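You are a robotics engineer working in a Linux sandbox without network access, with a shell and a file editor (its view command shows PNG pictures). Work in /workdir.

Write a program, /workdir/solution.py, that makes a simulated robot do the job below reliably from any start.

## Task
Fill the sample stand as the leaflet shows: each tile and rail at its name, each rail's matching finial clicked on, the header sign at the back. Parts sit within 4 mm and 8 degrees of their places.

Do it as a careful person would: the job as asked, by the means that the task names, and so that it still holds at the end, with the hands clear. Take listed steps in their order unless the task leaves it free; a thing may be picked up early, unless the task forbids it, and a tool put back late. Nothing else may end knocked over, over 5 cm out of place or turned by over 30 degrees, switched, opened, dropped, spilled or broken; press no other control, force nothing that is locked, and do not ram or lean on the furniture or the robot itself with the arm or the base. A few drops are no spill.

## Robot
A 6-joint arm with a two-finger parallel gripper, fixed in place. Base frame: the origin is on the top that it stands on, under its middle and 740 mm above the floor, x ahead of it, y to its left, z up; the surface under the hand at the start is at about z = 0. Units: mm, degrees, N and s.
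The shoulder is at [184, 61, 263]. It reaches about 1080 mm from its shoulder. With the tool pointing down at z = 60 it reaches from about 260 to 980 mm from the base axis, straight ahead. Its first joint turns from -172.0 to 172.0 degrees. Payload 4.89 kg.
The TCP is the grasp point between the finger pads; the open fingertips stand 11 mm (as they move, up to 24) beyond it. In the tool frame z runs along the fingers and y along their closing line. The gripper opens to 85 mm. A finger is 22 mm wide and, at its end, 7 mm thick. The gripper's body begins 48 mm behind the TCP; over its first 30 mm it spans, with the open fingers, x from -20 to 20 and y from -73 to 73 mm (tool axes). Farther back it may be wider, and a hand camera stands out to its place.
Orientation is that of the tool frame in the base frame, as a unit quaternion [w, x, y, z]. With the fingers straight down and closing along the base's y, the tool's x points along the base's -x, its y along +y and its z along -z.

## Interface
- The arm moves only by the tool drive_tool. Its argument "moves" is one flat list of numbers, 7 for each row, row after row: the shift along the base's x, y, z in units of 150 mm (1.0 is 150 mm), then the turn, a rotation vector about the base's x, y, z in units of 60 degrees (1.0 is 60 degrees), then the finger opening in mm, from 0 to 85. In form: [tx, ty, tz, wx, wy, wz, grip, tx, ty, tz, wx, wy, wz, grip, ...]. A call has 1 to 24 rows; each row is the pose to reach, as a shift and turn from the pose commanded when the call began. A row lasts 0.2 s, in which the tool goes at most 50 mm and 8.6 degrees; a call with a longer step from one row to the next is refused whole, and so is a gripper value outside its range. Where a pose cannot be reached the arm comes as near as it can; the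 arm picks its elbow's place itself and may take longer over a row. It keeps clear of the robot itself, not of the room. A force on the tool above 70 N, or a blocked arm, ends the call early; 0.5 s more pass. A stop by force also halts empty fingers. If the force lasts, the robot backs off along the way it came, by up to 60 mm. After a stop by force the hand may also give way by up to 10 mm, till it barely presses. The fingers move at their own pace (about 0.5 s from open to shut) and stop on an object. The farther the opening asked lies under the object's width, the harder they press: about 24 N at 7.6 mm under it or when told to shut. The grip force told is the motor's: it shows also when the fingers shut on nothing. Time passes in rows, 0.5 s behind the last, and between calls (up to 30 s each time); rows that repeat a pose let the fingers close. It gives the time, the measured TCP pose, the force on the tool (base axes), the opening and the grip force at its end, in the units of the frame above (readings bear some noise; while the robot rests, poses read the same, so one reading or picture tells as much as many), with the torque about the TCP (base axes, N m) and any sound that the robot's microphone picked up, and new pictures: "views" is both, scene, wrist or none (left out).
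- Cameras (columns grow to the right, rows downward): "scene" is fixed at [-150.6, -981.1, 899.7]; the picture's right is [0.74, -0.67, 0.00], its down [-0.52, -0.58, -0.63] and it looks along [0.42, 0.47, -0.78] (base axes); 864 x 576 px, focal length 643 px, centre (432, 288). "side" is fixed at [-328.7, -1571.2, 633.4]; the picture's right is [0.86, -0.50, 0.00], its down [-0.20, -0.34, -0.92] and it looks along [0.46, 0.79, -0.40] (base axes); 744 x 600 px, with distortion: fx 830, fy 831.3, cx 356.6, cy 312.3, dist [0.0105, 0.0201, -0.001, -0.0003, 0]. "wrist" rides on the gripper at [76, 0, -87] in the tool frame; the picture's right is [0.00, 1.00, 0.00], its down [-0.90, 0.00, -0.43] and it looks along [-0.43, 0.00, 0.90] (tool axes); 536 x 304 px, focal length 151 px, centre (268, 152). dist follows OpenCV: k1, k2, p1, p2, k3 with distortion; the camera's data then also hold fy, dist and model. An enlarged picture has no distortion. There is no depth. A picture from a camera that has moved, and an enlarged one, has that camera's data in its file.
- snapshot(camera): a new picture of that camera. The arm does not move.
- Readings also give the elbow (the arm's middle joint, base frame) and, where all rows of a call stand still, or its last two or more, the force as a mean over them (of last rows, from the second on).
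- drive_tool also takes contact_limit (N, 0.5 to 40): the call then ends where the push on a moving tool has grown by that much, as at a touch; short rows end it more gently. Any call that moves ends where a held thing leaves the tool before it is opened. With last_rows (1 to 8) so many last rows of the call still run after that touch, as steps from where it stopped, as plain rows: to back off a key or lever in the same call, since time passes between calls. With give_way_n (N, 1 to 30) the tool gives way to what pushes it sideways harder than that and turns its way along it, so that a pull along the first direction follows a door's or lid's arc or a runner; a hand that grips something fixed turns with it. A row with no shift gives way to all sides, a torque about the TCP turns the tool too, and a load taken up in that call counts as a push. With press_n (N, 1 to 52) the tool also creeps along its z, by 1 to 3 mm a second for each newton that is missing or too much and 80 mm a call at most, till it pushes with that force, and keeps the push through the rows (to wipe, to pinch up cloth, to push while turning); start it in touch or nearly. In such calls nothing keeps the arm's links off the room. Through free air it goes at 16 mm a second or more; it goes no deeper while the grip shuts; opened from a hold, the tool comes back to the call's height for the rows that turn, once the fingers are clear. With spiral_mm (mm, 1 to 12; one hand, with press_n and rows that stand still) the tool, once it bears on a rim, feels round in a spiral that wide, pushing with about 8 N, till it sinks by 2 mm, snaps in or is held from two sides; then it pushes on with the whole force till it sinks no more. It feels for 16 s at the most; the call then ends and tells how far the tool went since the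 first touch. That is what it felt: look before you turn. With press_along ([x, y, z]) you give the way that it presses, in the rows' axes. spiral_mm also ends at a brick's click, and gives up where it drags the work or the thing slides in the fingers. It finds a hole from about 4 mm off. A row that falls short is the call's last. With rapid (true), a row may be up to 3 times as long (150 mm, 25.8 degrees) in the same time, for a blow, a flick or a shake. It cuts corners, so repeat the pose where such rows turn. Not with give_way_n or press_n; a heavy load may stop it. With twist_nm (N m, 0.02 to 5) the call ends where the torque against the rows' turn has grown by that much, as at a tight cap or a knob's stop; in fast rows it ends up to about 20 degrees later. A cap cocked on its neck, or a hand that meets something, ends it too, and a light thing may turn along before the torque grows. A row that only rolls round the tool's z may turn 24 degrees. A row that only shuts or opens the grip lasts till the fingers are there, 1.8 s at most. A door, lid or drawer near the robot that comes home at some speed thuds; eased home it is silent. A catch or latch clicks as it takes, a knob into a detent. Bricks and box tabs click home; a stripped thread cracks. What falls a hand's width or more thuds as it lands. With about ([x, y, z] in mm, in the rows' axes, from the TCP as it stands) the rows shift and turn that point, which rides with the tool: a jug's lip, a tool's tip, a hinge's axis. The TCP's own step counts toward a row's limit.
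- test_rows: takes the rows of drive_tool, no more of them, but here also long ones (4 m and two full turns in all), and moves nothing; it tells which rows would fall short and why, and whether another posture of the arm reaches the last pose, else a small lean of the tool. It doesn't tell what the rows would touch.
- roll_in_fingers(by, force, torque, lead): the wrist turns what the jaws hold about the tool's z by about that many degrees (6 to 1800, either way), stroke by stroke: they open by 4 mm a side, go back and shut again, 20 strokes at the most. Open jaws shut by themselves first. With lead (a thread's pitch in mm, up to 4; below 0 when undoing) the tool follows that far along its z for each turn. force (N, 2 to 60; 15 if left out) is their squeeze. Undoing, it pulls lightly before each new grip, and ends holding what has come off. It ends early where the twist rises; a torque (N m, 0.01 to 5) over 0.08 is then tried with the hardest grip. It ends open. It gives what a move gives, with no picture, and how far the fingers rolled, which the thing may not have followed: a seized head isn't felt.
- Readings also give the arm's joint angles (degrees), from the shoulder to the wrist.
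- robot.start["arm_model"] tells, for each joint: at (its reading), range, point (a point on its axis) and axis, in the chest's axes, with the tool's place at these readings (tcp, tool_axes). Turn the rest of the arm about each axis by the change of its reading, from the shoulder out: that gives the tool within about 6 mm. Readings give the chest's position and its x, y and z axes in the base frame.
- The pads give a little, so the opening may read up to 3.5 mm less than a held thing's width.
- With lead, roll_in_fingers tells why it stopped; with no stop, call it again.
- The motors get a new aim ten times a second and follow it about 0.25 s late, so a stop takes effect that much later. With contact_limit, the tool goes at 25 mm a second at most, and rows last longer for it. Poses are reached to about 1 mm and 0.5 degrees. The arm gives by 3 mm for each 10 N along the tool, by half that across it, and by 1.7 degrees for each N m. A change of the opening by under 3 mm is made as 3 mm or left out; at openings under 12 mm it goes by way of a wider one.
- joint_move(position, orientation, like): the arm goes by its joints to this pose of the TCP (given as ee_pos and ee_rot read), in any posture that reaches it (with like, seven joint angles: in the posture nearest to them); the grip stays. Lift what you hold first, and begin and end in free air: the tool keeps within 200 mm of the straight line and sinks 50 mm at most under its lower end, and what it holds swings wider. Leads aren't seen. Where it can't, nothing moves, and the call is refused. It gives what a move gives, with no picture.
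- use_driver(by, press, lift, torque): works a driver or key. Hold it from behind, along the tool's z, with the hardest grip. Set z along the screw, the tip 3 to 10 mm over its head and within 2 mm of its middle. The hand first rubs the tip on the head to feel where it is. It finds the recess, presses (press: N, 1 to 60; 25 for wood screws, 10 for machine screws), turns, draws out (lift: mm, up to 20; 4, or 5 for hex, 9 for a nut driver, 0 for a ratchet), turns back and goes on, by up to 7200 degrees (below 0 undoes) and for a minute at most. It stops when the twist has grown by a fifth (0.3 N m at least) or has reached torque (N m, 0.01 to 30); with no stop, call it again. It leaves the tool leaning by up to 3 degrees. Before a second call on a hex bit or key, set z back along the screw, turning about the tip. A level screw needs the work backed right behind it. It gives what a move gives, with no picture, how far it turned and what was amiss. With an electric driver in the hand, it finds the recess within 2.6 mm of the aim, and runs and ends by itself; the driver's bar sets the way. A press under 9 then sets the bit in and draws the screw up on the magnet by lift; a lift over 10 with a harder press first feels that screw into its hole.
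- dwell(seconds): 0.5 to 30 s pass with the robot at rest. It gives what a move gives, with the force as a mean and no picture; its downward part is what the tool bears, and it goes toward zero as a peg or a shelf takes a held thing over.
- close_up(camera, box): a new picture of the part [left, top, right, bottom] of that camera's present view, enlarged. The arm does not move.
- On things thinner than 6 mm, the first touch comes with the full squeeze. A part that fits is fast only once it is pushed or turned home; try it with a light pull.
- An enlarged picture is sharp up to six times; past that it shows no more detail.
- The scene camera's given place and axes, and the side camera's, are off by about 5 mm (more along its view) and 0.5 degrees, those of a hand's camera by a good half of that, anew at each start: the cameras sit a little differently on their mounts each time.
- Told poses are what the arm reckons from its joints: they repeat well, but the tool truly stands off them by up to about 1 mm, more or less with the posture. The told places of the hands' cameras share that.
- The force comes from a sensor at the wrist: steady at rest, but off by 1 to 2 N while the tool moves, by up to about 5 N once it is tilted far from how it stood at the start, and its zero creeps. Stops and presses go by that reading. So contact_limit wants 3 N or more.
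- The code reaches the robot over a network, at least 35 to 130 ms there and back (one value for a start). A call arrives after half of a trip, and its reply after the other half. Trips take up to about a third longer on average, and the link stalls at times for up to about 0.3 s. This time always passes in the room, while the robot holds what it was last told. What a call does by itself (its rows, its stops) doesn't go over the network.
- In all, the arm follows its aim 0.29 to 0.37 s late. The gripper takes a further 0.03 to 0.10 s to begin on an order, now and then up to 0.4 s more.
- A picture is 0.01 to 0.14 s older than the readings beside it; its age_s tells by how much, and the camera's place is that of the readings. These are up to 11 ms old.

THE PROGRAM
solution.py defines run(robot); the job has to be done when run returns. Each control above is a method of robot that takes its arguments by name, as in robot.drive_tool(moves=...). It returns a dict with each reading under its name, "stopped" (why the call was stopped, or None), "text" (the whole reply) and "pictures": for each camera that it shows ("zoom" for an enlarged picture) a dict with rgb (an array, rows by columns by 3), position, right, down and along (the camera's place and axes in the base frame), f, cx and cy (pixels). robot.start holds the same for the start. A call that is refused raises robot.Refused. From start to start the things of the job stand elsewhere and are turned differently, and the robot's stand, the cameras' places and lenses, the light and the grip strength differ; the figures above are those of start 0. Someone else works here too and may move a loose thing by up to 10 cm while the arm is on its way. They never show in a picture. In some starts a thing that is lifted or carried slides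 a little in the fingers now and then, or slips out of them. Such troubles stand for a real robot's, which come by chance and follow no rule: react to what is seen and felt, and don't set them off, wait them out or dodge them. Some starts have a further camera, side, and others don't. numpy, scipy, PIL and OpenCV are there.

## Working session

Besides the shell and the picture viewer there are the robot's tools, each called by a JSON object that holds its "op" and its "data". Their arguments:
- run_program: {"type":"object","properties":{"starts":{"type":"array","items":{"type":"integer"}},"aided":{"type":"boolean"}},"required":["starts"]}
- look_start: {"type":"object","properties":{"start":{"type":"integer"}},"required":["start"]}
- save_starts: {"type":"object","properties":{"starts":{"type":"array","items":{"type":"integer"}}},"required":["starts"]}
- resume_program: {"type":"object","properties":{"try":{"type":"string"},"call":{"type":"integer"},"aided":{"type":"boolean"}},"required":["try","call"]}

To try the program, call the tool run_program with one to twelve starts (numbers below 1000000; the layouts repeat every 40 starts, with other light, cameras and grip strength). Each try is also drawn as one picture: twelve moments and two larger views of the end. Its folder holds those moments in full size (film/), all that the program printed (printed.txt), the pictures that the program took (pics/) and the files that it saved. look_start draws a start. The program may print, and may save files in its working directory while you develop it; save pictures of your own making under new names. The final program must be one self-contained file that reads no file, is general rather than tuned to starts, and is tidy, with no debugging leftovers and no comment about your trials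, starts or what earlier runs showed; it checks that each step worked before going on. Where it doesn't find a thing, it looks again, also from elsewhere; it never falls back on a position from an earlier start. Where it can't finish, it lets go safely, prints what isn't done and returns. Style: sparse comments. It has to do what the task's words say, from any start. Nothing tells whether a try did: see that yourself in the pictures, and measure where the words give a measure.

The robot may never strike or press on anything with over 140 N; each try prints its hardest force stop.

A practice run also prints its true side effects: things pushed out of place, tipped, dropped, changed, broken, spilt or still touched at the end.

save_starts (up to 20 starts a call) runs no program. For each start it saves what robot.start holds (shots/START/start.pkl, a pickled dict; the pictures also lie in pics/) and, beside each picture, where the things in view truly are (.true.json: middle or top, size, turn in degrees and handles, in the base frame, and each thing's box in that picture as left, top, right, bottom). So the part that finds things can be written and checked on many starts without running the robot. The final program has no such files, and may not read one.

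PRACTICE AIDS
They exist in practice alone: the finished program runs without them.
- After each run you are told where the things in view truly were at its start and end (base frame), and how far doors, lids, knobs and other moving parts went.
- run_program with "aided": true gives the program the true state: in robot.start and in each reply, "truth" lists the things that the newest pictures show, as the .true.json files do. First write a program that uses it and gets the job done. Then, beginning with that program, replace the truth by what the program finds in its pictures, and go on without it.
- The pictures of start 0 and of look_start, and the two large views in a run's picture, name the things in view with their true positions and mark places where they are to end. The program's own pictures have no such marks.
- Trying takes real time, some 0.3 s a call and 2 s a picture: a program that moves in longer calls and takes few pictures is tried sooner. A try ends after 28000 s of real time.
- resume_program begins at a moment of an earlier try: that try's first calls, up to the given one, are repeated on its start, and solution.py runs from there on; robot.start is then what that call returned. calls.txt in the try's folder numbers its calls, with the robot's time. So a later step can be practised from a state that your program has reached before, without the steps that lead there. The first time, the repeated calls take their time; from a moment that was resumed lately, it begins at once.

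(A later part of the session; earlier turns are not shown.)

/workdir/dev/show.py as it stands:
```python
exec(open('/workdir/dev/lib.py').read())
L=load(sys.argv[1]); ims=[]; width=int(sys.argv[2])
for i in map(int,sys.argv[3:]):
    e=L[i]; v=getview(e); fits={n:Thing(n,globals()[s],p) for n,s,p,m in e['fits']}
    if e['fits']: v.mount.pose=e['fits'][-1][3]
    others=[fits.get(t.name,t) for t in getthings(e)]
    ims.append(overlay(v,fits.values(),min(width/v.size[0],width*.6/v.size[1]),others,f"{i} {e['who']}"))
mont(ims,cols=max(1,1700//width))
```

```bash
cd /workdir; cat dev/hooks.py; cat src/c_arm.py
```

```text
# ======== development hooks
import pickle, time, traceback, sys
np.set_printoptions(precision=2, suppress=True, linewidth=170)
LOG, T0 = [], time.time()
STATE = {}
def _desc(p): return f'{p[:3,3]} yaw {yaw_of(p):.1f} up {np.degrees(np.arcsin(np.clip(p[:2,2],-1,1)))} {p[2,2]:.2f}'
def say(*a): print(f"[{STATE.get('clock',0):.0f}]", *a)
def _shape(s): return [k for k, x in globals().items() if x is s][0]
def _truth(name):
    words = name.split()
    for t in STATE.get('truth') or []:
        if all(w in t['name'] for w in words): return f"TRUE {t['centre']} yaw {t['yaw']} tilt {t['tilt']}"
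_fit = fit
def fit(thing, views, spread, others=(), axes=None, mount_spread=None, jumps=1):
    before, mb = thing.pose, views[0].mount.pose
    s = _fit(thing, views, spread, others, axes, mount_spread, jumps)
    caller = sys._getframe(1).f_code.co_name
    if not (caller == 'examine') and not (caller == 'trials') and caller not in ('ball_guesses', 'guesses'):
        d = inv(before) @ thing.pose
        m = f' mount {views[0].mount.pose[:3,3]} {turn_of(views[0].mount.pose)}' if mount_spread is not None else ''
        say(f' fit {caller} {thing.name} v{[v.index for v in views]} {s:.2f} d{d[:3,3]} {turn_of(d)}{m}')
        for v in views:
            LOG[v.index]['fits'].append((thing.name, _shape(thing.shape), thing.pose, v.mount.pose))
    return s
_view = Arm.view
def view(self, picture, camera):
    v = _view(self, picture, camera); v.index = len(LOG)
    job = STATE.get('job')
    LOG.append(dict(picture={k: picture[k] for k in ('f', 'cx', 'cy')}, jpg=cv2.imencode('.png', np.asarray(picture['rgb']))[1], told=v.told, mount=v.mount.pose, tool=v.tool, opening=v.opening, camera=camera, fits=[], who=sys._getframe(2).f_code.co_name,
        things=[(t.name, _shape(t.shape), t.pose) for t in job.things] if job else [], clock=STATE.get('clock'), truth=STATE.get('truth')))
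    return v
Arm.view = view
_read = Arm.read
def read(self, reply):
    _read(self, reply); STATE['clock'] = reply.get('clock', 0); STATE['text'] = ' | '.join(l for l in reply.get('text','').splitlines() if l.split(':')[0] not in ('clock','ee_pos','ee_rot','force','moment','opening','finger_force','joint angles','elbow','chest position','chest axes'))[:400]; STATE['truth'] = reply.get('truth') or STATE.get('truth'); STATE['q'] = reply.get('joint angles')
    if self.stopped: say('  stop:', self.stopped[:60], self.pose[:3, 3], 'F', self.force, 'o', self.opening)
    if reply.get('heard'): say('  HEARD', reply['heard'], 'F', self.force)
Arm.read = read
def _wrap(cls, name, show=None):
    f = getattr(cls, name)
    def g(self, *a, **k):
        r = f(self, *a, **k)
        if show: show(self, r, *a, **k)
        return r
    setattr(cls, name, g)
_wrap(Bench, 'confirm', lambda s, r, b, *a: say('located', b.name, r, _desc(b.pose)))
_wrap(Arm, 'feel', lambda s, r, d: say('FEEL', s.pose[:3, 3], s.force, STATE['text'][STATE['text'].find('the tool went'):][:70]))
_wrap(Bench, 'calibrate', lambda s, r: say('calibrated', r, _desc(s.stand.pose), 'white', s.white))
def _survey(s, r):
    say('named', [f'{p.name} {p.local[:2, 3].round()} {p.tone - s.white}' for p in s.parts[:10]])
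    if PEEK:
        s.overlook(s.parts[0].middle, 200, s.ahead + 180, 45); s.arm.look(s.parts[0].corners)
_wrap(Bench, 'survey', _survey)
PEEK = False
DROPS = []
LATE = False
ERR = None
PATIENCE = 2600
#SETTINGS
_approach = Job.approach
def approach(self, part, sockets):
    rnd = STATE.setdefault('rnd', np.random.default_rng(int(abs(self.stand.pose[0, 3]) * 1e4)))
    if 'drops' not in STATE:
        STATE['drops'] = []
        for kind in DROPS:
            names = [p.name for p in self.parts if kind in p.name]
            STATE['drops'].append(names[rnd.integers(len(names))])
    if part.name in STATE['drops']:
        STATE['drops'].remove(part.name)
        follow = self.follow
        def cut(path, opening=None):
            self.follow = follow
            poses = subdivide([self.arm.aim] + path, 20, 6)
            follow(poses if LATE else poses[:1 + rnd.integers(len(poses))])
            say('FORCED DROP', part.name, part.middle)
            load, self.arm.load = self.arm.load, None
            self.arm.set_grip(self.arm.opening + 8); self.arm.drive([self.arm.aim] * 3)
            self.arm.load = load
            self.arm.let_go(None)
            raise Trouble('it slipped out of the fingers (forced)')
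        self.follow = cut
    return _approach(self, part, sockets)
Job.approach = approach
def _scan(s, r, part, centre, half):
    LOG[-1]['earlier'] = [(v.index, [(t.name, _shape(t.shape), t.pose) for t in th]) for v, th in s.earlier]
    LOG[-1]['scan'] = (part.name, _shape(part.shape), part.tone, centre, half)
    say('scan', part.name, len(LOG) - 1, centre, half, _truth(part.name), *[f'\n     {m:.2f} {apply(p, part.shape.middle)} {p[:3,2]}' for m, p in STATE['guesses'][:5]], '\n     kept', len(r))
_wrap(Bench, 'scan', _scan)
_wrap(Search, 'guesses', lambda s, r, *a: STATE.update(guesses=r))
_wrap(Search, 'merit', lambda s, r, *a: STATE.update(merit=round(r, 2)))
_wrap(Job, 'sink', lambda s, r, p, k: say('sunk to', round(height_over(k, p), 1)))
_wrap(Job, 'sink_by_corner', lambda s, r, p, k, a: say('sunk to', _desc(inv(k.pose) @ p.pose)))
_sbc = Job.sink_by_corner
def sink_by_corner(self, part, socket, aside):
    if not ERR or part.shape is SIGN: return _sbc(self, part, socket, aside)
    e = np.random.default_rng(len(LOG) + int(abs(self.stand.pose[0, 3]) * 100)).uniform(-1, 1, 3) * ERR
    d = frame((e[0], 0, e[1]), (0, e[2], 0)); say('ERR', e)
    part.local = part.local @ d
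    _sbc(self, part, socket, aside)
    part.local = part.local @ inv(d)
Job.sink_by_corner = sink_by_corner
_wrap(Job, 'show', lambda s, r, p: say('show', p.name, s.arm.pose[:3, 3], round(s.exposure(s.arm.pose), 2), _desc(p.pose), _truth(p.name)))
_ball = ball_guesses
def ball_guesses(*a):
    STATE['guesses'] = _ball(*a); return STATE['guesses']
_wrap(Bench, 'go_round', lambda s, r, *a: STATE.update(views=r))
def _exam(s, r, p):
    for e in LOG[-3:]:
        e['fits'].append((p.name, _shape(p.shape), p.pose, e['mount']))
    LOG[-1]['earlier'] = [(v.index, [(t.name, _shape(t.shape), t.pose) for t in th]) for v, th in s.earlier]
    LOG[-1]['scan'] = (p.name, _shape(p.shape), p.tone, p.middle, 20)
    say('examine', p.name, round(r, 2), len(LOG) - 1, 'merit', STATE.pop('merit', None), 'sup', round(support(p, STATE['views'], s.things), 2), p.middle, p.pose[:3, 2], _truth(p.name))
_wrap(Bench, 'examine', _exam)
_wrap(Job, 'drag', lambda s, r, p: say('DRAGGED', p.name, p.middle, s.arm.pose[:3, 3]))
def _plan(s, r, p):
    if not r: return say('no plan', p.name)
    tool = p.pose @ inv(r[1][0])
    say('plan', p.name, 'to', r[0][0].holder.name if r[0] else 'table', 'width', r[1][1:], 'tcp in part', inv(r[1][0])[:3, 3], inv(r[1][0])[:3, 2], 'lean', lean_of(tool), 'roll', round(roll_of(tool)), 'room', round(s.room([tool], r[1][1], p), 1))
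_wrap(Job, 'plan', _plan)
_wrap(Job, 'fetch', lambda s, r, p, *a: say('fetched', p.name, 'o', s.arm.opening))
_wrap(Job, 'sight', lambda s, r, p, k, v: say('sight', p.name, r, 'over seat', _desc(inv(k.pose) @ p.pose), 'lean', lean_of(s.arm.aim), 'roll', round(roll_of(s.arm.aim))))
_wrap(Job, 'sits', lambda s, r, p, k, v: say('sits', p.name, k.holder.name, r, _desc(inv(k.pose) @ p.pose) if r else '', _truth(p.name)))
_wrap(Job, 'lay_down', lambda s, r, p: say('laid down', p.name, p.middle, p.pose[:3, 2]))
def _traced(name):
    f = getattr(Job, name)
    def g(self):
        try: return f(self)
        except Trouble: raise
        except Exception:
            print(traceback.format_exc()); raise
    setattr(Job, name, g)
_traced('do'); _traced('stand_clear')
_init = Job.__init__
def init(self, robot):
    _init(self, robot); STATE['job'] = self
Job.__init__ = init
_run = run
def run(robot):
    import io, contextlib
    out = io.StringIO()
    with contextlib.redirect_stdout(out):
        try:
            _run(robot)
        except Exception:
            print(traceback.format_exc())
        say('END real', round(time.time() - T0), 'cpu', round(time.process_time()))
    open('trace.txt', 'w').write(out.getvalue())
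    pickle.dump(LOG, open('log.pkl', 'wb'))
    print('\n'.join(l[:160] for l in out.getvalue().splitlines() if not l.startswith(('[', '     ')) or 'END' in l))


# ---------------------------------------------------------------- arm

def camera_pose(picture):
    pose = frame(picture['position'])
    axes = np.array([picture['right'], picture['down'], picture['along']]).T
    pose[:3, :3] = Rotation.from_matrix(axes).as_matrix()
    return pose


def lean_of(tool):
    return swing(-UP, tool[:3, 2])


def roll_of(tool):
    """What the last joint reads at this pose."""
    last, middle, _ = wrist_of(tool)
    x, y, _ = (last - middle) @ tool[:3, :3]
    return np.degrees(np.arctan2(y, -x))


def leeway(tool):
    """How far the wrist stays within the arm's reach, and the forearm off the robot's post."""
    wrist = wrist_of(tool)[2] - SHOULDER
    return min(norm(wrist[:2]) - 120, 814 - norm(wrist), 4 * (np.degrees(np.arctan2(wrist[1], wrist[0])) + 113))


def strain(tool):
    """A cost for poses that lean, wind the wrist far or lie at the borders of the reach; infinite beyond them."""
    lean, roll, spare = norm(lean_of(tool)), abs(roll_of(tool)), min(leeway(tool), leeway(backed(tool, 40)) + 5)
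    return np.inf if lean > 62 or roll > 165 or spare < 5 else lean + roll / 15 + .6 * max(0, 45 - spare)


def route(start, goal, bow=0):
    """Poses from start to goal that lead round the robot and keep within the wrist's range; bow mm aside midway."""
    ends = np.array([[*pose[:3, 3], *lean_of(pose), roll_of(pose)] for pose in (start, goal)])
    nearest = min(330, *norm(ends[:, :2] - SHOULDER[:2]))
    path, steps = [], np.linspace(*ends, 9)
    steps[:, :3] += bow * np.sin(np.linspace(0, np.pi, 9))[:, None] * unit(np.cross(UP, ends[1, :3] - ends[0, :3]))
    for x, y, z, *lean, roll in steps:
        out = [x, y] - SHOULDER[:2]
        pose = frame((*SHOULDER[:2] + unit(out) * max(norm(out), nearest), z), lean) @ hand((0, 0, 0), 0)
        path.append(pose @ flat(0, 0, roll - roll_of(pose)))
    return path


class Arm:
    """The robot's controls. pose is the measured tool pose and aim the commanded one, which rows count from."""

    def __init__(self, robot):
        self.robot, self.load, self.snaps, self.beyond = robot, None, 0, []
        self.read(robot.start)
        self.aim, self.moves, self.grip = self.pose.copy(), 1, min(self.opening, 85.)
        self.cameras = {name: robot.start['pictures'][name] for name in ('wrist', 'scene')}
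        self.mounts = {name: Thing(name, None, np.eye(4)) for name in self.cameras}
        self.lens = inv(self.pose) @ camera_pose(self.cameras['wrist'])
        self.first_views = {name: self.view(picture, name) for name, picture in self.cameras.items()}

    def read(self, reply):
        self.pose = frame(reply['ee_pos'], Rotation.from_quat(np.roll(reply['ee_rot'], -1)).as_rotvec(degrees=True))
        self.clock, self.opening, self.stopped = reply['clock'], reply['opening'], reply.get('stopped')
        self.force = np.array(reply.get('mean force', reply['force']), float)
        self.snaps += any(word in str(reply.get('heard')) for word in ('snap', 'click'))

    def rows(self, poses):
        rows, last = [], np.zeros(3)
        for pose in poses:
            turn = turn_of(pose @ inv(self.aim))
            last = min(turn, turn - 360 * unit(turn), key=lambda option: norm(option - last))
            rows += [*(pose - self.aim)[:3, 3] / 150, *last / 60, self.grip]
        return [float(value) for value in rows]

    def shortfalls(self, path):
        """Which of the path's poses the arm would fall short of."""
        try:
            text = str(self.robot.test_rows(moves=self.rows(path))['text'])
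        except self.robot.Refused:
            return list(range(len(path)))
        rows = re.search(r'would fall short: row ([\d, ]+)', text)
        return [int(row) - 1 for row in re.findall(r'\d+', rows[1])] if rows else []

    def reaches(self, *poses):
        """Whether the arm can take up these poses. Wrist places that it could not reach are not asked again."""
        wrist = wrist_of(poses[-1])[0]
        if any(norm(wrist - place) < 15 for place in self.beyond):
            return False
        path = route(*(at_least(pose, 200) for pose in (self.aim, poses[0])))
        if max(self.shortfalls(path + list(poses)), default=0) < len(path):
            return True
        self.beyond.append(wrist)
        return False

    def drive(self, poses, **options):
        self.read(self.robot.drive_tool(moves=self.rows(poses), **options))
        self.aim, self.beyond = poses[-1], []
        if self.stopped or 'press_n' in options:
            self.aim, self.moves = self.pose.copy(), 0
        if self.load and (self.opening < 1.5 or 'left the tool' in str(self.stopped)):
            self.let_go(None)
            raise Trouble('it slipped out of the fingers')
        return not self.stopped

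    def move(self, path, step=35., touch=None):
        """Follow the path, with touch only as far as a push of so many N. False if the arm stopped on the way."""
        poses = subdivide([self.aim] + path, step if touch is None else min(step, 4.5), 6.5 if touch is None else 2)
        poses += poses[-1:]
        options = {} if touch is None else {'contact_limit': touch}
        if not all(self.drive(piece, **options) for piece in np.array_split(np.array(poses), -(-len(poses) // 24))):
            return False
        if norm(self.force) < 4:
            self.moves = min(self.moves + 1, 6)
            self.aim = blend(self.aim, self.pose, 1 / self.moves)
        return True

    def feel(self, down):
        """From a touch on a rim, feel round for the opening and sink into it."""
        self.drive([self.aim] * 2, press_n=8, spiral_mm=3, press_along=[float(value) for value in down])

    def set_grip(self, opening):
        self.grip = float(np.clip(opening, 0, 85))
        self.drive([self.aim] * 2)

    def let_go(self, holder):
        self.load.attach(holder)
        self.load.last_seen, self.load = self.load.middle, None

    def view(self, picture, camera):
        told = camera_pose(picture)
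        if camera == 'wrist':
            told[:3, 3] = self.pose[:3, 3] + told[:3, :3] @ self.lens[:3, :3].T @ self.lens[:3, 3]
            self.pose[:3, :3] = told[:3, :3] @ self.lens[:3, :3].T
        return View(picture, told, self.mounts[camera], self.pose.copy(), self.opening)

    def look(self, points, camera='wrist', margin=8):
        """A new picture, enlarged as far as it still shows the points and margin mm around them."""
        whole = self.cameras[camera]
        told = self.pose @ self.lens if camera == 'wrist' else camera_pose(whole)
        local = apply(inv(told @ self.mounts[camera].pose), np.reshape(points, (-1, 3)))
        depth = np.maximum(local[:, 2:], 20)
        size, centre = np.array(whole['rgb'].shape[1::-1]), np.array([whole['cx'], whole['cy']])
        low = np.clip((centre + whole['f'] * (local[:, :2] - margin) / depth).min(0), 0, size)
        high = np.clip((centre + whole['f'] * (local[:, :2] + margin) / depth).max(0), 0, size)
        half = size / 2 * np.clip(((high - low) / size).max(), 1 / 6, .99)
        middle = np.clip((low + high) / 2, half, size - half)
        reply = self.robot.close_up(camera=camera, box=[float(v) for v in (*middle - half, *middle + half)])
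        return self.view(reply['pictures']['zoom'], camera)
```

```bash
cd /workdir; awk '/^\[296\]/,/^\[371\]/' runs/030_start98/trace.txt | cut -c1-220 | head -40; head -5 runs/030_start98/calls.txt | cut -c1-200; grep -n "" runs/030_start98/calls.txt | sed -n '100,150p' | cut -c1-260
```

```text
[296]  fit choose header sign v[33, 34, 35] 0.12 d[0.31 1.65 2.28] [0.76 0.25 0.27]
[296]  fit choose header sign v[33, 34, 35] 0.94 d[ 0.01  0.05 -0.01] [ 0.05 -0.01 -0.02]
[296]  fit choose header sign v[33, 34, 35] 0.94 d[ 0.01  0.01 -0.  ] [ 0.02 -0.   -0.01]
[296]  fit choose header sign v[33, 34, 35] 0.94 d[ 0.01 -0.01  0.  ] [ 0.   -0.   -0.01]
[296]  fit choose header sign v[33, 34, 35] 0.94 d[ 0.   -0.03  0.  ] [-0.03 -0.   -0.  ]
[296]  fit choose header sign v[33, 34, 35] 0.94 d[ 0.01  0.02 -0.  ] [ 0.02 -0.01 -0.02]
[296]  fit choose header sign v[33, 34, 35] 0.11 d[-0.75 -0.43 -1.32] [-2.2   0.05 -0.08]
[296]  fit choose header sign v[33, 34, 35] 0.84 d[0.01 0.03 0.04] [-0.08  0.   -0.02]
[296]  fit choose header sign v[33, 34, 35] 0.83 d[0.01 0.04 0.03] [-0.04  0.   -0.02]
[296]  fit choose header sign v[33, 34, 35] 0.84 d[0.01 0.03 0.03] [-0.02  0.01 -0.03]
[296]  fit choose header sign v[33, 34, 35] 0.83 d[0.01 0.07 0.03] [ 0.01  0.01 -0.03]
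[296]  fit choose header sign v[33, 34, 35] 0.83 d[0.01 0.04 0.03] [-0.04  0.   -0.02]
[296] examine header sign 2.22 35 merit 1.28 sup 0.94 [ 802.03 -414.89    2.44] [-0.01 -1.   -0.  ] TRUE [802.0, -415.0, 3.0] yaw 179.0 tilt 90
[296] plan header sign to table width (75, 85) tcp in part [-12.    14.47  37.5 ] [ 0. -1. -0.] lean [ 0.16  0.01 -0.  ] roll -38 room -0.1
[331]  fit fetch header sign v[36] 0.88 d[ 0.17  0.1  -0.45] [-0.01  0.06  0.16]
header sign: the fingers did not get hold of it
[347]  fit review tile board v[37] 0.62 d[-0.08  0.04 -0.18] [ 0.05 -0.02  0.01]
[347]  fit review tile board v[37] 0.62 d[-0.    0.02 -0.03] [ 0.02 -0.01 -0.  ]
[347]  fit sits header sign v[37] 0.41 d[-0.27 -0.16 -1.25] [-0.95  0.97  0.04]
[371]  fit sits header sign v[38, 39, 40] 0.19 d[-0.48  0.26  0.19] [ 1.46  0.09 -0.02]
1 17.2 s test_rows
2 17.3 s test_rows
3 22.2 s drive_tool
4 22.4 s close_up
5 22.5 s close_up
100:100 216.3 s close_up
101:101 216.9 s test_rows
102:102 217.1 s test_rows
103:103 222.4 s drive_tool
104:104 227.6 s drive_tool
105:105 227.7 s close_up
106:106 249.8 s test_rows
107:107 250.0 s test_rows
108:108 255.2 s drive_tool
109:109 259.8 s drive_tool
110:110 261.8 s drive_tool
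111:111 267.2 s drive_tool
112:112 268.3 s drive_tool
113:113 268.9 s test_rows
114:114 269.1 s test_rows
115:115 274.2 s drive_tool
116:116 275.9 s drive_tool
117:117 276.1 s close_up
118:118 276.8 s test_rows
119:119 276.9 s test_rows
120:120 280.7 s drive_tool
121:121 284.4 s drive_tool
122:122 284.5 s close_up
123:123 285.4 s test_rows
124:124 285.6 s test_rows
125:125 291.1 s drive_tool
126:126 296.4 s drive_tool
127:127 296.5 s close_up
128:128 322.3 s test_rows
129:129 322.5 s test_rows
130:130 327.0 s drive_tool
131:131 331.4 s drive_tool
132:132 331.5 s close_up
133:133 334.7 s drive_tool
134:134 336.8 s drive_tool
135:135 339.0 s drive_tool
136:136 340.3 s drive_tool
137:137 340.8 s test_rows
138:138 341.2 s test_rows
139:139 346.8 s drive_tool
140:140 346.8 s close_up
141:141 347.8 s test_rows
142:142 348.0 s test_rows
143:143 351.3 s drive_tool
144:144 351.4 s close_up
145:145 351.9 s test_rows
146:146 352.1 s test_rows
147:147 355.8 s drive_tool
148:148 359.4 s drive_tool
149:149 359.5 s close_up
150:150 359.9 s test_rows
```

```bash
cd /workdir; cat src/a_geometry.py
```

```text
"""Fill the sample stand: header sign, tiles, rails, then finials, in the leaflet's order.

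Things are found by fitting their edges in the pictures. Poses are 4 x 4 matrices; mm, degrees, N.
"""
import collections
import contextlib
import copy
import functools
import heapq
import itertools
import operator
import re

import cv2
import numpy as np
from scipy.optimize import linear_sum_assignment
from scipy.spatial.transform import Rotation

UP = np.array([0., 0., 1.])
first = operator.itemgetter(0)


class Trouble(Exception):
    """A step did not work."""


# ---------------------------------------------------------------- poses

def frame(place=(0, 0, 0), turn=(0, 0, 0)):
    pose = np.eye(4)
    pose[:3, :3] = Rotation.from_rotvec(turn, degrees=True).as_matrix()
    pose[:3, 3] = place
    return pose


def flat(x, y, yaw, z=0):
    return frame((x, y, z), (0, 0, yaw))


def hand(place, heading, lean=0):
    """Tool pose: fingers down, camera behind them as seen along heading, tips leaned forward."""
    return frame(place, (0, 0, heading)) @ frame(turn=(0, 180 - lean, 0))


def inv(pose):
    return np.linalg.inv(pose)


def apply(pose, points):
    return np.asarray(points, float) @ pose[:3, :3].T + pose[:3, 3]


def raised(pose, height):
    return frame((0, 0, height)) @ pose


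def at_least(pose, height):
    return raised(pose, max(0, height - pose[2, 3]))


def backed(pose, distance):
    return pose @ frame((0, 0, -distance))


def turn_of(pose):
    return Rotation.from_matrix(pose[:3, :3]).as_rotvec(degrees=True)


def yaw_of(pose):
    return np.degrees(np.arctan2(pose[1, 0], pose[0, 0]))


def wrap(angle):
    return (angle + 180) % 360 - 180


def norm(v):
    return np.linalg.norm(v, axis=-1)


def unit(v):
    return v / np.maximum(norm(v), 1e-9)[..., None]


def angle(a, b):
    return np.degrees(np.arccos(np.clip(unit(a) @ unit(b), -1, 1)))


def swing(a, b):
    """The least turn that takes direction a to direction b."""
    return unit(np.cross(a, b)) * angle(a, b)


def blend(a, b, share):
    pose = frame(turn=share * turn_of(b @ inv(a))) @ a
    pose[:3, 3] = a[:3, 3] + share * (b - a)[:3, 3]
    return pose


def subdivide(path, step, turn):
    """The path after its first pose, in pieces of at most step mm and turn degrees."""
    poses = []
    for a, b in zip(path, path[1:]):
        count = int(max(norm((b - a)[:3, 3]) / step, norm(turn_of(b @ inv(a))) / turn)) + 1
        poses += [blend(a, b, (i + 1) / count) for i in range(count)]
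    return poses


def grid(*axes):
    return np.stack(np.meshgrid(*axes, indexing='ij'), -1).reshape(-1, len(axes)).astype(float)


# ---------------------------------------------------------------- shapes

def line(a, b, step=5.):
    """Edge samples: rows of point and tangent."""
    a, b = np.array(a, float), np.array(b, float)
    count = max(3, int(norm(b - a) / step))
    share = (np.arange(count)[:, None] + 1) / (count + 1)
    return np.hstack([a + share * (b - a), np.tile(unit(b - a), (count, 1))])


def rectangle(x0, x1, y0, y1, z, step=5.):
    corners = [(x0, y0, z), (x1, y0, z), (x1, y1, z), (x0, y1, z)]
    return np.vstack([line(corners[i - 1], corners[i], step) for i in range(4)])


def circle(centre, radius, count=24, axis=UP):
    a = unit(np.cross(axis, [1, 0, 0] if abs(axis[0]) < .8 else [0, 1, 0]))
    b = np.cross(axis, a)
    t = np.linspace(0, 2 * np.pi, count, endpoint=False)[:, None]
    return np.hstack([centre + radius * (np.cos(t) * a + np.sin(t) * b), np.cos(t) * b - np.sin(t) * a])


def box(x0, x1, y0, y1, z0, z1, rounding=0):
    """A solid: middle, half sizes, and a radius that is added all round."""
    return [(x0 + x1) / 2, (y0 + y1) / 2, (z0 + z1) / 2,
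            abs(x1 - x0) / 2, abs(y1 - y0) / 2, abs(z1 - z0) / 2, rounding]


def entry(starts, rays, solids):
    """How many times its length each ray goes before it meets the solids; infinite where it misses them."""
    half = solids[:, 3:6] + .85 * solids[:, 6:] - .3
    rays = np.where(abs(rays) < 1e-6, 1e-6, rays)[:, None]
    offset = solids[:, :3] - starts[..., None, :]
    a, b = (offset - half) / rays, (offset + half) / rays
    enter, leave = np.minimum(a, b).max(2), np.maximum(a, b).min(2)
    return np.where(leave > np.maximum(enter, 0), enter, np.inf).min(1)


def shaded(points, eye, solids):
    """Which points the solids hide from the eye."""
    return entry(points, eye - points, solids) < 1


def gap(points, solids):
    """Each point's distance from the solids; below 0 inside."""
    out = abs(points[:, None] - solids[:, :3]) - solids[:, 3:6]
    return (norm(np.maximum(out, 0)) + np.minimum(out.max(2), 0) - solids[:, 6]).min(1)


def bounds(solids):
    half = solids[:, 3:6] + solids[:, 6:]
    return (solids[:, :3] - half).min(0), (solids[:, :3] + half).max(0)


def patch(colour, xs, ys, z):
    points = grid(xs, ys, [z])
    return np.hstack([points, np.tile(colour, (len(points), 1))])


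WOOD, PAPER, TABLE = (200, 150, 80), (205, 200, 190), (140, 140, 135)
FOAM, FELT, SHADE, SLATE = (82, 80, 88), (55, 80, 60), (120, 115, 105), (30, 36, 45)


def table_round(x, y):
    xs, ys = np.linspace(-x, x, 8), np.linspace(-y, y, 6)
    return [patch(TABLE, xs, [-y - 16, y + 16], 0), patch(TABLE, [-x - 14, x + 14], ys, 0)]


class Block:
    """Boxes with fixed edges, and coloured patches to spot them by."""

    def __init__(self, solids, lines=(), patches=()):
        self.solids = np.array(solids, float)
        self.lines = np.vstack(lines) if lines else np.zeros((0, 6))
        self.patches = np.vstack(patches) if patches else None
        self.middle, self.hull = np.zeros(3), self.lines[:, :3]

    def edges(self, eye):
        return self.lines[~shaded(self.lines[:, :3], eye, self.solids)]


class Plate:
    """A tile or the sign: x across, y through, z up from the middle of its foot; the top corners are round."""

    def __init__(self, width, thickness, height, corner, bevel):
        self.width, self.thickness, self.height, self.bevel = width, thickness, height, bevel
        self.middle = np.array([0, 0, height / 2])
        self.solids = np.array([box(-width / 2, width / 2, -thickness / 2, thickness / 2, 0, height)])
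        self.core = grid(np.linspace(-.4, .4, 6) * width, [0], np.linspace(.1, .9, 7) * height)
        self.hull = self.middle + grid(np.linspace(-.5, .5, width // 14 + 2) * width, [-thickness / 2, thickness / 2],
                                       np.linspace(-.5, .5, 6) * height)
        self.corners = [(self.middle + [x * (width / 2 - r), 0, z * (height / 2 - r)], r)
                        for x, z, r in ((1, 1, corner), (-1, 1, corner), (-1, -1, bevel), (1, -1, bevel))]
        rim = []
        for i, (centre, r) in enumerate(self.corners):
            for t in np.radians(90 * i + np.array([15, 45, 75, 90])):
                out = np.array([np.cos(t), 0, np.sin(t)])
                rim.append([*centre + (r - bevel) * out, *out])
            following, next_r = self.corners[(i + 1) % 4]
            rim += [[*p[:3], *out] for p in line(rim[-1][:3], following + (next_r - bevel) * out, 3.5)]
        self.rim, self.out = np.hsplit(np.array(rim), 2)

    def edges(self, eye):
        """The outline: where the line of sight grazes the rounded borders of the two faces."""
        found = []
        across = np.array([0., 1., 0.])
        reach = (self.thickness / 2 - self.bevel) * across
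        for side in (-1, 1):
            spine = self.rim + side * reach
            sight = eye - spine
            wall, face = (sight * self.out).sum(1), side * sight[:, 1]
            grazed = (wall > self.bevel) != (face > self.bevel)
            bulge = unit(abs(face)[:, None] * self.out + side * abs(wall)[:, None] * across)
            found.append(np.hstack([spine + self.bevel * bulge, np.cross(self.out, across)])[grazed])
        for (centre, r), sign in itertools.product(self.corners, (-1, 1)):
            sight = (eye - centre)[[0, 2]]
            t = np.arctan2(sight[1], sight[0]) + sign * np.arccos(min(1, r / norm(sight)))
            out = np.array([np.cos(t), 0, np.sin(t)])
            if (out * (centre - self.middle) >= 0).all():
                found.append(line(centre + r * out - reach, centre + r * out + reach, .7))
        return np.vstack(found)


class Turned:
    """A rail or finial: drums (radius, from z, to z) and perhaps a ball (radius, z) on one axis."""

    def __init__(self, drums, ball, solids):
        self.drums, self.ball, self.solids = drums, ball, np.array(solids, float)
        self.width = self.thickness = 2 * (ball or drums[0])[0]
        self.height = 2 * ball[1] if ball else drums[0][2]
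        self.middle = np.array([0, 0, self.height / 2])
        rings = [(r, z) for r, z0, z1 in drums for z in np.linspace(z0, z1, int(z1 - z0) // 16 + 2)]
        if ball:
            rings += [(ball[0] * np.cos(t), ball[1] + ball[0] * np.sin(t)) for t in np.linspace(-1.5, 1.5, 7)]
        self.hull = np.vstack([circle((0, 0, z), r, 8)[:, :3] for r, z in rings])
        self.core = self.middle + (grid(*[np.linspace(-6, 6, 4)] * 3) if ball else
                                   grid([-4, 4], [-4, 4], np.linspace(-35, 35, 10)))

    def inside(self, points):
        radius, z = norm(points[..., :2]), points[..., 2]
        within = norm(points - self.middle) < self.ball[0] - .15 if self.ball else np.zeros(z.shape, bool)
        for r, z0, z1 in self.drums:
            within |= (radius < r - .15) & (z > z0 + .15) & (z < z1 - .15)
        return within

    def edges(self, eye):
        found = []
        for r, z0, z1 in self.drums:
            found += [circle((0, 0, z), r, int(8 + 2 * r)) for z in (z0, z1)]
            if norm(eye[:2]) > r:
                for sign in (-1, 1):
                    t = np.arctan2(eye[1], eye[0]) + sign * np.arccos(r / norm(eye[:2]))
                    x, y = r * np.cos(t), r * np.sin(t)
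                    found.append(line((x, y, z0), (x, y, z1), 3))
        if self.ball:
            r, sight = self.ball[0], eye - self.middle
            sine = r / norm(sight)
            found.append(circle(self.middle + unit(sight) * r * sine, r * np.sqrt(1 - sine ** 2), 48, unit(sight)))
        found = np.vstack(found)
        steps = np.array([0, 1, 2, 3.5, 5, 7, 10, 13, 17, 21, 26])[:, None, None]
        return found[~self.inside(found[:, :3] + steps * unit(eye - found[:, :3])).any(0)]


TILE = Plate(54, 8, 72, 8, 1.1)
SIGN = Plate(180, 5, 75, 8, .8)
RAIL = Turned([(10, 0, 80), (4, 80, 89.3)], None,
              [box(0, 0, 0, 0, 10, 70, 10), box(-8, 8, -8, 8, 0, 80), box(0, 0, 0, 0, 80, 86, 4)])
BALL = Turned([], (13.5, 18.5), [box(0, 0, 0, 0, 18.5, 18.5, 13.5)])
FINIAL = Turned([(12, .2, 3.9), (8, 3.9, 7.7)], (13.5, 18.5),
                [box(0, 0, 0, 0, 18.5, 18.5, 13.5), box(-9, 9, -9, 9, 2, 2, 2)])

# Sockets: where a part's foot rests, in its holder's frame (x along, y to the back), and their depth.
SIGN_SEAT = (-55, 60, 74)
TILE_SEATS = [(x, y, z) for y, z in ((4, 34), (-51, 10)) for x in (15, -55, -125)]
RAIL_SEATS = [(115, y, 10) for y in (54, 0, -54)]
SIGN_BERTH = (0, 100, 11)
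TILE_BERTHS = [(x, y, 11) for x in (-48, 48) for y in (-75, -15, 45)]
RAIL_BERTHS = [(x, 50, 11) for x in (-55, 0, 55)]
FINIAL_SEAT = (0, 0, 80)
DEPTH = {SIGN: 16, TILE: 16, RAIL: 24, FINIAL: 10}
SPINS = {SIGN: [0, 180], TILE: [0, 180], RAIL: range(0, 360, 15), FINIAL: range(0, 360, 15)}

# In the order of the leaflet's steps, which is also that of the seats.
ENAMELS = {'yellow': (200, 150, 25), 'black': (28, 28, 30), 'green': (45, 95, 60),
           'cream': (205, 190, 150), 'red': (150, 35, 35), 'blue': (50, 75, 125)}
METALS = {'nickel': (130, 128, 122), 'copper': (150, 75, 45), 'brass': (150, 115, 35)}

STAND = Block(
    [box(-165, 55, -85, -30, 0, 26), box(-165, 55, -30, 25, 0, 50),
     box(-165, 55, 25, 85, 0, 90), box(55, 165, -85, 85, 0, 34)],
    [line((-165, -85, 26), (55, -85, 26), 8), line((-165, -85, 26), (-165, -30, 26)),
     line((-165, -30, 50), (55, -30, 50), 8), line((-165, -30, 50), (-165, 25, 50)),
     line((55, -30, 50), (55, 25, 50)), rectangle(-165, 55, 25, 85, 90, 8),
     line((55, -85, 34), (165, -85, 34)), line((165, -85, 34), (165, 85, 34)),
     line((55, 85, 34), (165, 85, 34)), rectangle(-145.6, 35.6, 56.9, 63.1, 90)]
    + [rectangle(x - 27.6, x + 27.6, y - 4.6, y + 4.6, z + 16) for x, y, z in TILE_SEATS]
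    + [circle((x, y, 34), 10.4) for x, y, _ in RAIL_SEATS],
    [patch(WOOD, np.linspace(-155, 45, 7), [36, 76], 90), patch(WOOD, [136, 156], np.linspace(-75, 75, 6), 34),
     patch(WOOD, [75, 100], [-76, -27, 27], 34), patch(PAPER, np.linspace(-150, 40, 8), [-72], 26),
     patch(PAPER, np.linspace(-150, 40, 8), [-17], 50), patch(WOOD, np.linspace(-150, 40, 5), [-38], 26)]
    + table_round(165, 85))

TILE_BOARD = Block(
    [box(-110, 110, -130, 130, 0, 9), box(-100, 100, -100, 120, 0, 27)],
    [rectangle(-110, 110, -130, 130, 8.8, 8), rectangle(-100, 100, -100, 120, 27, 8)],
    [patch(FOAM, [-92, 0, 92], np.linspace(-90, 110, 7), 27), patch(FOAM, [-48, 48], [-92, -45, 15, 75], 27),
     patch(FELT, np.linspace(-95, 95, 12), [-116], 9)] + table_round(110, 130))

RAIL_BOARD = Block(
    [box(-95, 95, -95, 95, 0, 9), box(-85, 85, 20, 80, 0, 29)],
    [rectangle(-95, 95, -95, 95, 8.8, 7), rectangle(-85, 85, 20, 80, 29)]
    + [circle((x, y, 29), 11, 16) for x, y, _ in RAIL_BERTHS],
    [patch(FELT, np.linspace(-80, 80, 6), [-80, -50, -20, 5], 9),
     patch(FOAM, [-77, -28, 28, 77], [29, 50, 71], 29)] + table_round(95, 95))

HOLDERS = STAND, TILE_BOARD, RAIL_BOARD
BERTHS = {TILE_BOARD: np.array([box(x - 28, x + 28, y - 5, y + 5, z, 27) for x, y, z in TILE_BERTHS]
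                               + [box(-91, 91, 97, 103, 11, 27)]),
          RAIL_BOARD: np.array([box(x, x, y, y, z, 29, 11) for x, y, z in RAIL_BERTHS])}

# The leaflet's frame lies under the middle of its lower edge; the sheet leans back.
SHEET = frame((0, 0, 5.5), (60, 0, 0))
SHEET_CORNERS = apply(SHEET, [(-210, 0, 0), (210, 0, 0), (210, 300, 0), (-210, 300, 0)])
LEAFLET = Block(
    [box(-210, 210, .57 * z + 7, 193, 0, z + 15) for z in range(0, 265, 15)],
    [line(SHEET_CORNERS[i - 1], SHEET_CORNERS[i], 10) for i in range(4)],
    [np.hstack([apply(SHEET, p[:, :3]), p[:, 3:]]) for p in (
        patch(PAPER, np.linspace(-195, 195, 9), [15, 140, 288], 0), patch(PAPER, [-198, 198], [50, 100, 190, 240], 0),
        patch(SHADE, np.linspace(-195, 195, 9), [-18, 318], 0), patch(SHADE, [-228, 228], np.linspace(20, 280, 7), 0))])

WALL = Block([box(-2000, 2000, 350, 2000, 0, 900)])  # behind the stand, and square to the robot

SHOULDER = np.array([60., 0., 263.])
ROBOT = Block([box(-110, 160, -205, 140, 62, 102), box(60, 60, 0, 0, 160, 280, 70),
               box(-85, -85, -160, -160, 100, 900, 40), box(-70, 100, -110, 80, 0, 62)])


def fingertip(opening):
    """How far the fingertips stand beyond the TCP."""
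    return np.sqrt(57.5 ** 2 - (opening / 2 - 5.5) ** 2) - 33.3


def gripper(opening):
    """The hand's solids in the tool frame; the camera comes last."""
    h, tip = opening / 2, fingertip(opening)
    solids = []
    for s in (-1, 1):
        solids += [box(-11, 11, s * h, s * (h + 7.5), tip - 38, tip),
                   box(-8, 8, s * (h + 7), s * (h + 14), tip - 38, tip - 6),
                   box(-17, 17, s * (h + 1), s * (h + 22), tip - 50, tip - 37),
                   box(-17, 17, s * (h + 1), s * (h + 33), tip - 60, tip - 44),
                   box(-18, 18, s * (.6 * h + 1), s * (.6 * h + 47), tip - 73, tip - 58),
                   box(-20, 20, s * 4, s * (63 + .25 * h), -98, tip - 71)]
    return np.array(solids + [box(-20, 20, -30, 30, -80, -50), box(-40, 40, -42, 42, -200, -72),
                              box(-52, 52, -52, 52, -300, -200), box(-62, -30, -20, 20, -122, -74),
                              box(40, 96, -16, 16, -125, -82)])


def wrist_of(tool):
    """The middles of the wrist's three joints, from the tool inward."""
    last = tool[:3, 3] - 242 * tool[:3, 2]
    x, y, _ = last - SHOULDER
    turn = np.arctan2(y, x) - np.arcsin(134 / max(np.hypot(x, y), 134))
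    side = np.array([-np.sin(turn), np.cos(turn), 0])
    middle = last - 100 * unit(np.cross(tool[:3, 2], side))
    return np.array([last, middle, middle - 134 * side])


def links(tool):
    """The arm's solids, as a chain of balls from the shoulder to the hand."""
    last, middle, inner = wrist_of(tool)
    side, span = unit(middle - inner), norm(inner - SHOULDER)
    bend = np.degrees(np.arccos(min((425 ** 2 - 392 ** 2 + span ** 2) / (850 * span), 1)))
    elbow = SHOULDER + apply(frame(turn=-bend * side), 425 * unit(inner - SHOULDER))
    chain = np.c_[[SHOULDER + 138 * side, elbow + 138 * side, elbow, inner, middle, last], [52, 52, 50, 35, 38, 38]]
    return np.insert(np.vstack([np.linspace(a, b, 12) for a, b in zip(chain, chain[1:])]), [3] * 3, 0, 1)


def skin(solids):
    """Points on the solids' faces, closest together on the small ones."""
    points = []
    for solid in solids:
        half = solid[3:6] + solid[6]
        step = np.clip(np.sort(half)[1] / 2, 4, 12)
        lattice = grid(*[np.linspace(-1, 1, int(np.ceil(2 * h / step)) + 1) for h in half])
        points.append(solid[:3] + half * lattice[abs(lattice).max(1) == 1])
    return np.vstack(points)


@functools.cache
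def hand_skin(opening):
    return skin(gripper(opening))


class Thing:
    """Something with a pose; it rides along with its holder, if it has one."""

    def __init__(self, name, shape, local=None, holder=None):
        self.name, self.shape, self.local, self.holder = name, shape, local, holder
        self.tone = self.seat = self.berth = self.last_seen = None
        self.missed = []  # where it was tried for in vain

    @property
    def pose(self):
        return self.holder.pose @ self.local if self.holder else self.local

    @pose.setter
    def pose(self, pose):
        self.local = inv(self.holder.pose) @ pose if self.holder else pose

    @property
    def middle(self):
        return apply(self.pose, self.shape.middle)

    @property
    def corners(self):
        return apply(self.pose, grid(*zip(self.shape.hull.min(0), self.shape.hull.max(0))))

    @property
    def hull(self):
        return apply(self.pose, self.shape.hull)

    def attach(self, holder):
        pose, self.holder = self.pose, holder
        self.pose = pose


def gaps(points, things, most=25.):
    """Each point's distance from the things and the table, counted up to most."""
    least = np.minimum(points[:, 2], most)
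    for thing in things:
        low, high = bounds(thing.shape.solids)
        local = apply(inv(thing.pose), points)
        near = ((local > low - most) & (local < high + most)).all(1)
        least[near] = np.minimum(least[near], gap(local[near], thing.shape.solids))
    return least


def relief(spots, things, radius):
    """The lowest places over the spots at which a ball of about this radius has room."""
    points = np.c_[spots[:, :2], np.full(len(spots), float(radius))]
    crowded = np.ones(len(points), bool)
    for _ in range(55):
        crowded[crowded] = gaps(points[crowded], things, radius) < radius - 1.5
        points[crowded, 2] += 3
    return points
```

```bash
cd /workdir; cat runs/030_start95/printed.txt | head -30; grep -n "nickel rail" runs/030_start95/trace.txt | grep -v " fit " | cut -c1-210 | head -50
```

```text
header sign: it slipped out of the fingers (forced)
header sign: it slipped out of the fingers (forced)
yellow tile: it slipped out of the fingers (forced)
nickel rail: it slipped out of the fingers (forced)
nickel rail: the fingers did not get hold of it
nickel rail: the fingers did not get hold of it
nickel rail: the fingers did not get hold of it
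nickel rail: the fingers did not get hold of it
nickel rail: the fingers did not get hold of it
The stand is filled.
[2184] END real 3167 cpu 1490
30:[132] named ['header sign [  0. 100.] [ 2.3  -0.3  -0.23]', 'yellow tile [-48. -15.] [2.39 0.53 1.88]', 'black tile [48. 45.] [ 1.79  0.06 -0.03]', 'green tile [-48. -75.] [ 2.39 -0.73  0.39]', 'cream tile [
297:[983] plan nickel rail to stand width (20, 34) tcp in part [-0.   -0.   80.02] [ 0.  0. -1.] lean [ 0.27 -0.35  0.  ] roll 6 room 14.5
299:[994] fetched nickel rail o 19.9
300:[998] FORCED DROP nickel rail [ 335.8  -366.7   115.98]
301:nickel rail: it slipped out of the fingers (forced)
304:[1007] sits nickel rail stand False  TRUE [333.0, -314.0, 10.0] yaw -176.0 tilt 90
308:[1011] sits nickel rail rail board False  TRUE [333.0, -314.0, 10.0] yaw -176.0 tilt 90
309:[1034] scan nickel rail 107 [ 335.9 -366.6    0. ] 110 TRUE [333.0, -314.0, 10.0] yaw -176.0 tilt 90 
328:[1081] examine nickel rail 1.31 110 merit 0.58 sup 0.74 [ 333.34 -319.62    9.43] [-0.07  1.    0.01] TRUE [333.0, -314.0, 10.0] yaw -176.0 tilt 90
329:[1081] plan nickel rail to table width (20, 27) tcp in part [-19.51  11.26  66.  ] [ 0.87 -0.5  -0.  ] lean [  2.64 -29.89   0.  ] roll -3 room -0.4
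332:nickel rail: the fingers did not get hold of it
335:[1130] sits nickel rail stand False  TRUE [333.0, -314.0, 10.0] yaw -176.0 tilt 90
339:[1134] sits nickel rail rail board False  TRUE [333.0, -314.0, 10.0] yaw -176.0 tilt 90
340:[1158] scan nickel rail 116 [ 333.34 -319.62    0.  ] 110 TRUE [333.0, -314.0, 10.0] yaw -176.0 tilt 90 
359:[1203] examine nickel rail 1.35 119 merit 0.55 sup 0.8 [ 333.01 -319.53   10.33] [-0.06  1.   -0.  ] TRUE [333.0, -314.0, 10.0] yaw -176.0 tilt 90
360:[1203] plan nickel rail to table width (20, 27) tcp in part [-19.51  11.26  66.  ] [ 0.87 -0.5  -0.  ] lean [  1.87 -29.94   0.  ] roll -3 room 0.2
363:nickel rail: the fingers did not get hold of it
366:[1252] sits nickel rail stand False  TRUE [333.0, -314.0, 10.0] yaw -176.0 tilt 90
370:[1256] sits nickel rail rail board False  TRUE [333.0, -314.0, 10.0] yaw -176.0 tilt 90
371:[1279] scan nickel rail 125 [ 333.01 -319.53    0.  ] 110 TRUE [333.0, -314.0, 10.0] yaw -176.0 tilt 90 
390:[1324] examine nickel rail 1.35 128 merit 0.58 sup 0.78 [ 333.18 -319.56    9.78] [-0.07  1.    0.01] TRUE [333.0, -314.0, 10.0] yaw -176.0 tilt 90
391:[1324] plan nickel rail to table width (20, 27) tcp in part [-19.51  11.26  66.  ] [ 0.87 -0.5  -0.  ] lean [  2.76 -29.88   0.  ] roll -3 room -0.1
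394:nickel rail: the fingers did not get hold of it
397:[1373] sits nickel rail stand False  TRUE [333.0, -314.0, 10.0] yaw -176.0 tilt 90
400:[1377] sits nickel rail rail board False  TRUE [333.0, -314.0, 10.0] yaw -176.0 tilt 90
401:[1400] scan nickel rail 134 [ 333.18 -319.56    0.  ] 110 TRUE [333.0, -314.0, 10.0] yaw -176.0 tilt 90 
420:[1446] examine nickel rail 1.34 137 merit 0.58 sup 0.76 [ 333.23 -319.54    9.52] [-0.07  1.    0.02] TRUE [333.0, -314.0, 10.0] yaw -176.0 tilt 90
421:[1446] plan nickel rail to table width (20, 27) tcp in part [-19.51  11.26  66.  ] [ 0.87 -0.5  -0.  ] lean [  2.96 -29.87   0.  ] roll -3 room -0.3
424:nickel rail: the fingers did not get hold of it
427:[1496] sits nickel rail stand False  TRUE [333.0, -314.0, 10.0] yaw -176.0 tilt 90
430:[1500] sits nickel rail rail board False  TRUE [333.0, -314.0, 10.0] yaw -176.0 tilt 90
431:[1523] scan nickel rail 143 [ 333.23 -319.54    0.  ] 110 TRUE [333.0, -314.0, 10.0] yaw -176.0 tilt 90 
450:[1566] examine nickel rail 1.37 146 merit 0.59 sup 0.78 [ 333.11 -319.57    9.75] [-0.07  1.    0.01] TRUE [333.0, -314.0, 10.0] yaw -176.0 tilt 90
451:[1566] plan nickel rail to table width (20, 27) tcp in part [-19.51  11.26  66.  ] [ 0.87 -0.5  -0.  ] lean [  2.66 -29.89   0.  ] roll -3 room -0.1
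454:nickel rail: the fingers did not get hold of it
457:[1615] sits nickel rail stand False  TRUE [333.0, -314.0, 10.0] yaw -176.0 tilt 90
460:[1620] sits nickel rail rail board False  TRUE [333.0, -314.0, 10.0] yaw -176.0 tilt 90
461:[1643] scan nickel rail 152 [ 333.11 -319.57    0.  ] 110 TRUE [333.0, -314.0, 10.0] yaw -176.0 tilt 90 
480:[1687] examine nickel rail 1.34 155 merit 0.56 sup 0.78 [ 333.15 -319.48    9.65] [-0.07  1.    0.01] TRUE [333.0, -314.0, 10.0] yaw -176.0 tilt 90
481:[1687] no plan nickel rail
483:[1736] DRAGGED nickel rail [ 333.15 -269.48    9.65] [ 333.5 -269.2   71.7]
496:[1762] examine nickel rail 1.31 158 merit 0.54 sup 0.77 [ 332.24 -271.51    9.8 ] [-0.07  1.    0.01] TRUE [332.0, -266.0, 10.0] yaw -176.0 tilt 90
497:[1762] plan nickel rail to table width (20, 27) tcp in part [-21.76   5.83  66.  ] [ 0.97 -0.26 -0.  ] lean [  1.48 -14.93   0.  ] roll 11 room 2.0
499:[1805] fetched nickel rail o 19.6
501:[1818] laid down nickel rail [492.2  -66.26  10.08] [ 1. -0. -0.]
514:[1838] examine nickel rail 1.37 163 merit 0.77 sup 0.6 [492.28 -65.82   9.49] [ 1.   -0.01  0.01] TRUE [497.0, -66.0, 10.0] yaw 90.0 tilt 90
515:[1838] plan nickel rail to stand width (20, 34) tcp in part [-13.07   0.    74.64] [ 0.5   0.   -0.87] lean [ 0.61 59.26 -0.  ] roll -9 room 1.3
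517:[1870] fetched nickel rail o 19.9
525:[1879] sight nickel rail True over seat [-1.37 -0.64 50.7 ] yaw 0.1 up [0.62 0.48] 1.00 lean [-26.53 -14.09   0.  ] roll 0
529:[1886] sits nickel rail stand True [-0.03 -0.1   0.  ] yaw -0.0 up [0.42 0.04] 1.00 TRUE [402.0, -356.0, 55.0] yaw 31.0 tilt 0
```

```bash
cd /workdir; sed -n '328,334p;359,364p' runs/030_start95/trace.txt | cut -c1-200; grep -n "plan\|located\|calibrated" runs/030_start95/trace.txt | head -8 | cut -c1-200; python3 dev/show.py 30:95 700 108 109 110 111
```

```text
[1081] examine nickel rail 1.31 110 merit 0.58 sup 0.74 [ 333.34 -319.62    9.43] [-0.07  1.    0.01] TRUE [333.0, -314.0, 10.0] yaw -176.0 tilt 90
[1081] plan nickel rail to table width (20, 27) tcp in part [-19.51  11.26  66.  ] [ 0.87 -0.5  -0.  ] lean [  2.64 -29.89   0.  ] roll -3 room -0.4
[1119]  fit fetch nickel rail v[111] 0.87 d[-0.14  0.07 -0.22] [-0.14  0.02  0.  ]
[1122]   stop: stopped in row 10: the force on the tool changed by as much  [ 316.7 -295.5   36.9] F [-2.3 -0.1  5.7] o 27.3
nickel rail: the fingers did not get hold of it
[1130]  fit review stand v[112] 0.97 d[ 0.25 -0.12  0.1 ] [0.   0.03 0.08]
[1130]  fit sits nickel rail v[112] 0.07 d[-0.1   0.4  -0.59] [1.42 0.18 0.  ]
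[1203] examine nickel rail 1.35 119 merit 0.55 sup 0.8 [ 333.01 -319.53   10.33] [-0.06  1.   -0.  ] TRUE [333.0, -314.0, 10.0] yaw -176.0 tilt 90
[1203] plan nickel rail to table width (20, 27) tcp in part [-19.51  11.26  66.  ] [ 0.87 -0.5  -0.  ] lean [  1.87 -29.94   0.  ] roll -3 room 0.2
[1241]  fit fetch nickel rail v[120] 0.81 d[-0.06  0.3  -0.  ] [ 0.03 -0.01  0.  ]
[1243]   stop: stopped in row 10: the force on the tool changed by as much  [ 316.1 -294.8   36.9] F [-0.7 -1.   0.7] o 26.9
nickel rail: the fingers did not get hold of it
[1252]  fit review stand v[121] 0.95 d[-0.3  -0.01  0.04] [-0.04  0.01 -0.03]
1:[22] located stand True [ 515.28 -307.54    0.  ] yaw 177.9 up [0. 0.] 1.00
5:[34] located tile board False [ 918.15 -144.73    0.03] yaw -14.3 up [-0.04  0.03] 1.00
6:[34] located rail board True [ 211.84 -329.51    0.  ] yaw -175.2 up [ 0. -0.] 1.00
7:[34] located leaflet True [ 246.69 -465.77    0.  ] yaw -179.2 up [ 0. -0.] 1.00
8:[68] located tile board True [ 824.13 -324.54    0.  ] yaw -179.9 up [ 0. -0.] 1.00
16:[115] calibrated True [ 517.83 -306.32   -0.03] yaw 177.9 up [0.08 0.05] 1.00 white [-0.03  0.09  0.12]
31:[132] plan header sign to stand width (5, 19) tcp in part [ 0.   -0.   78.12] [-0.  0. -1.] lean [ 0.09  0.13 -0.  ] roll -38 room 25.0
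73:[274] no plan header sign
```

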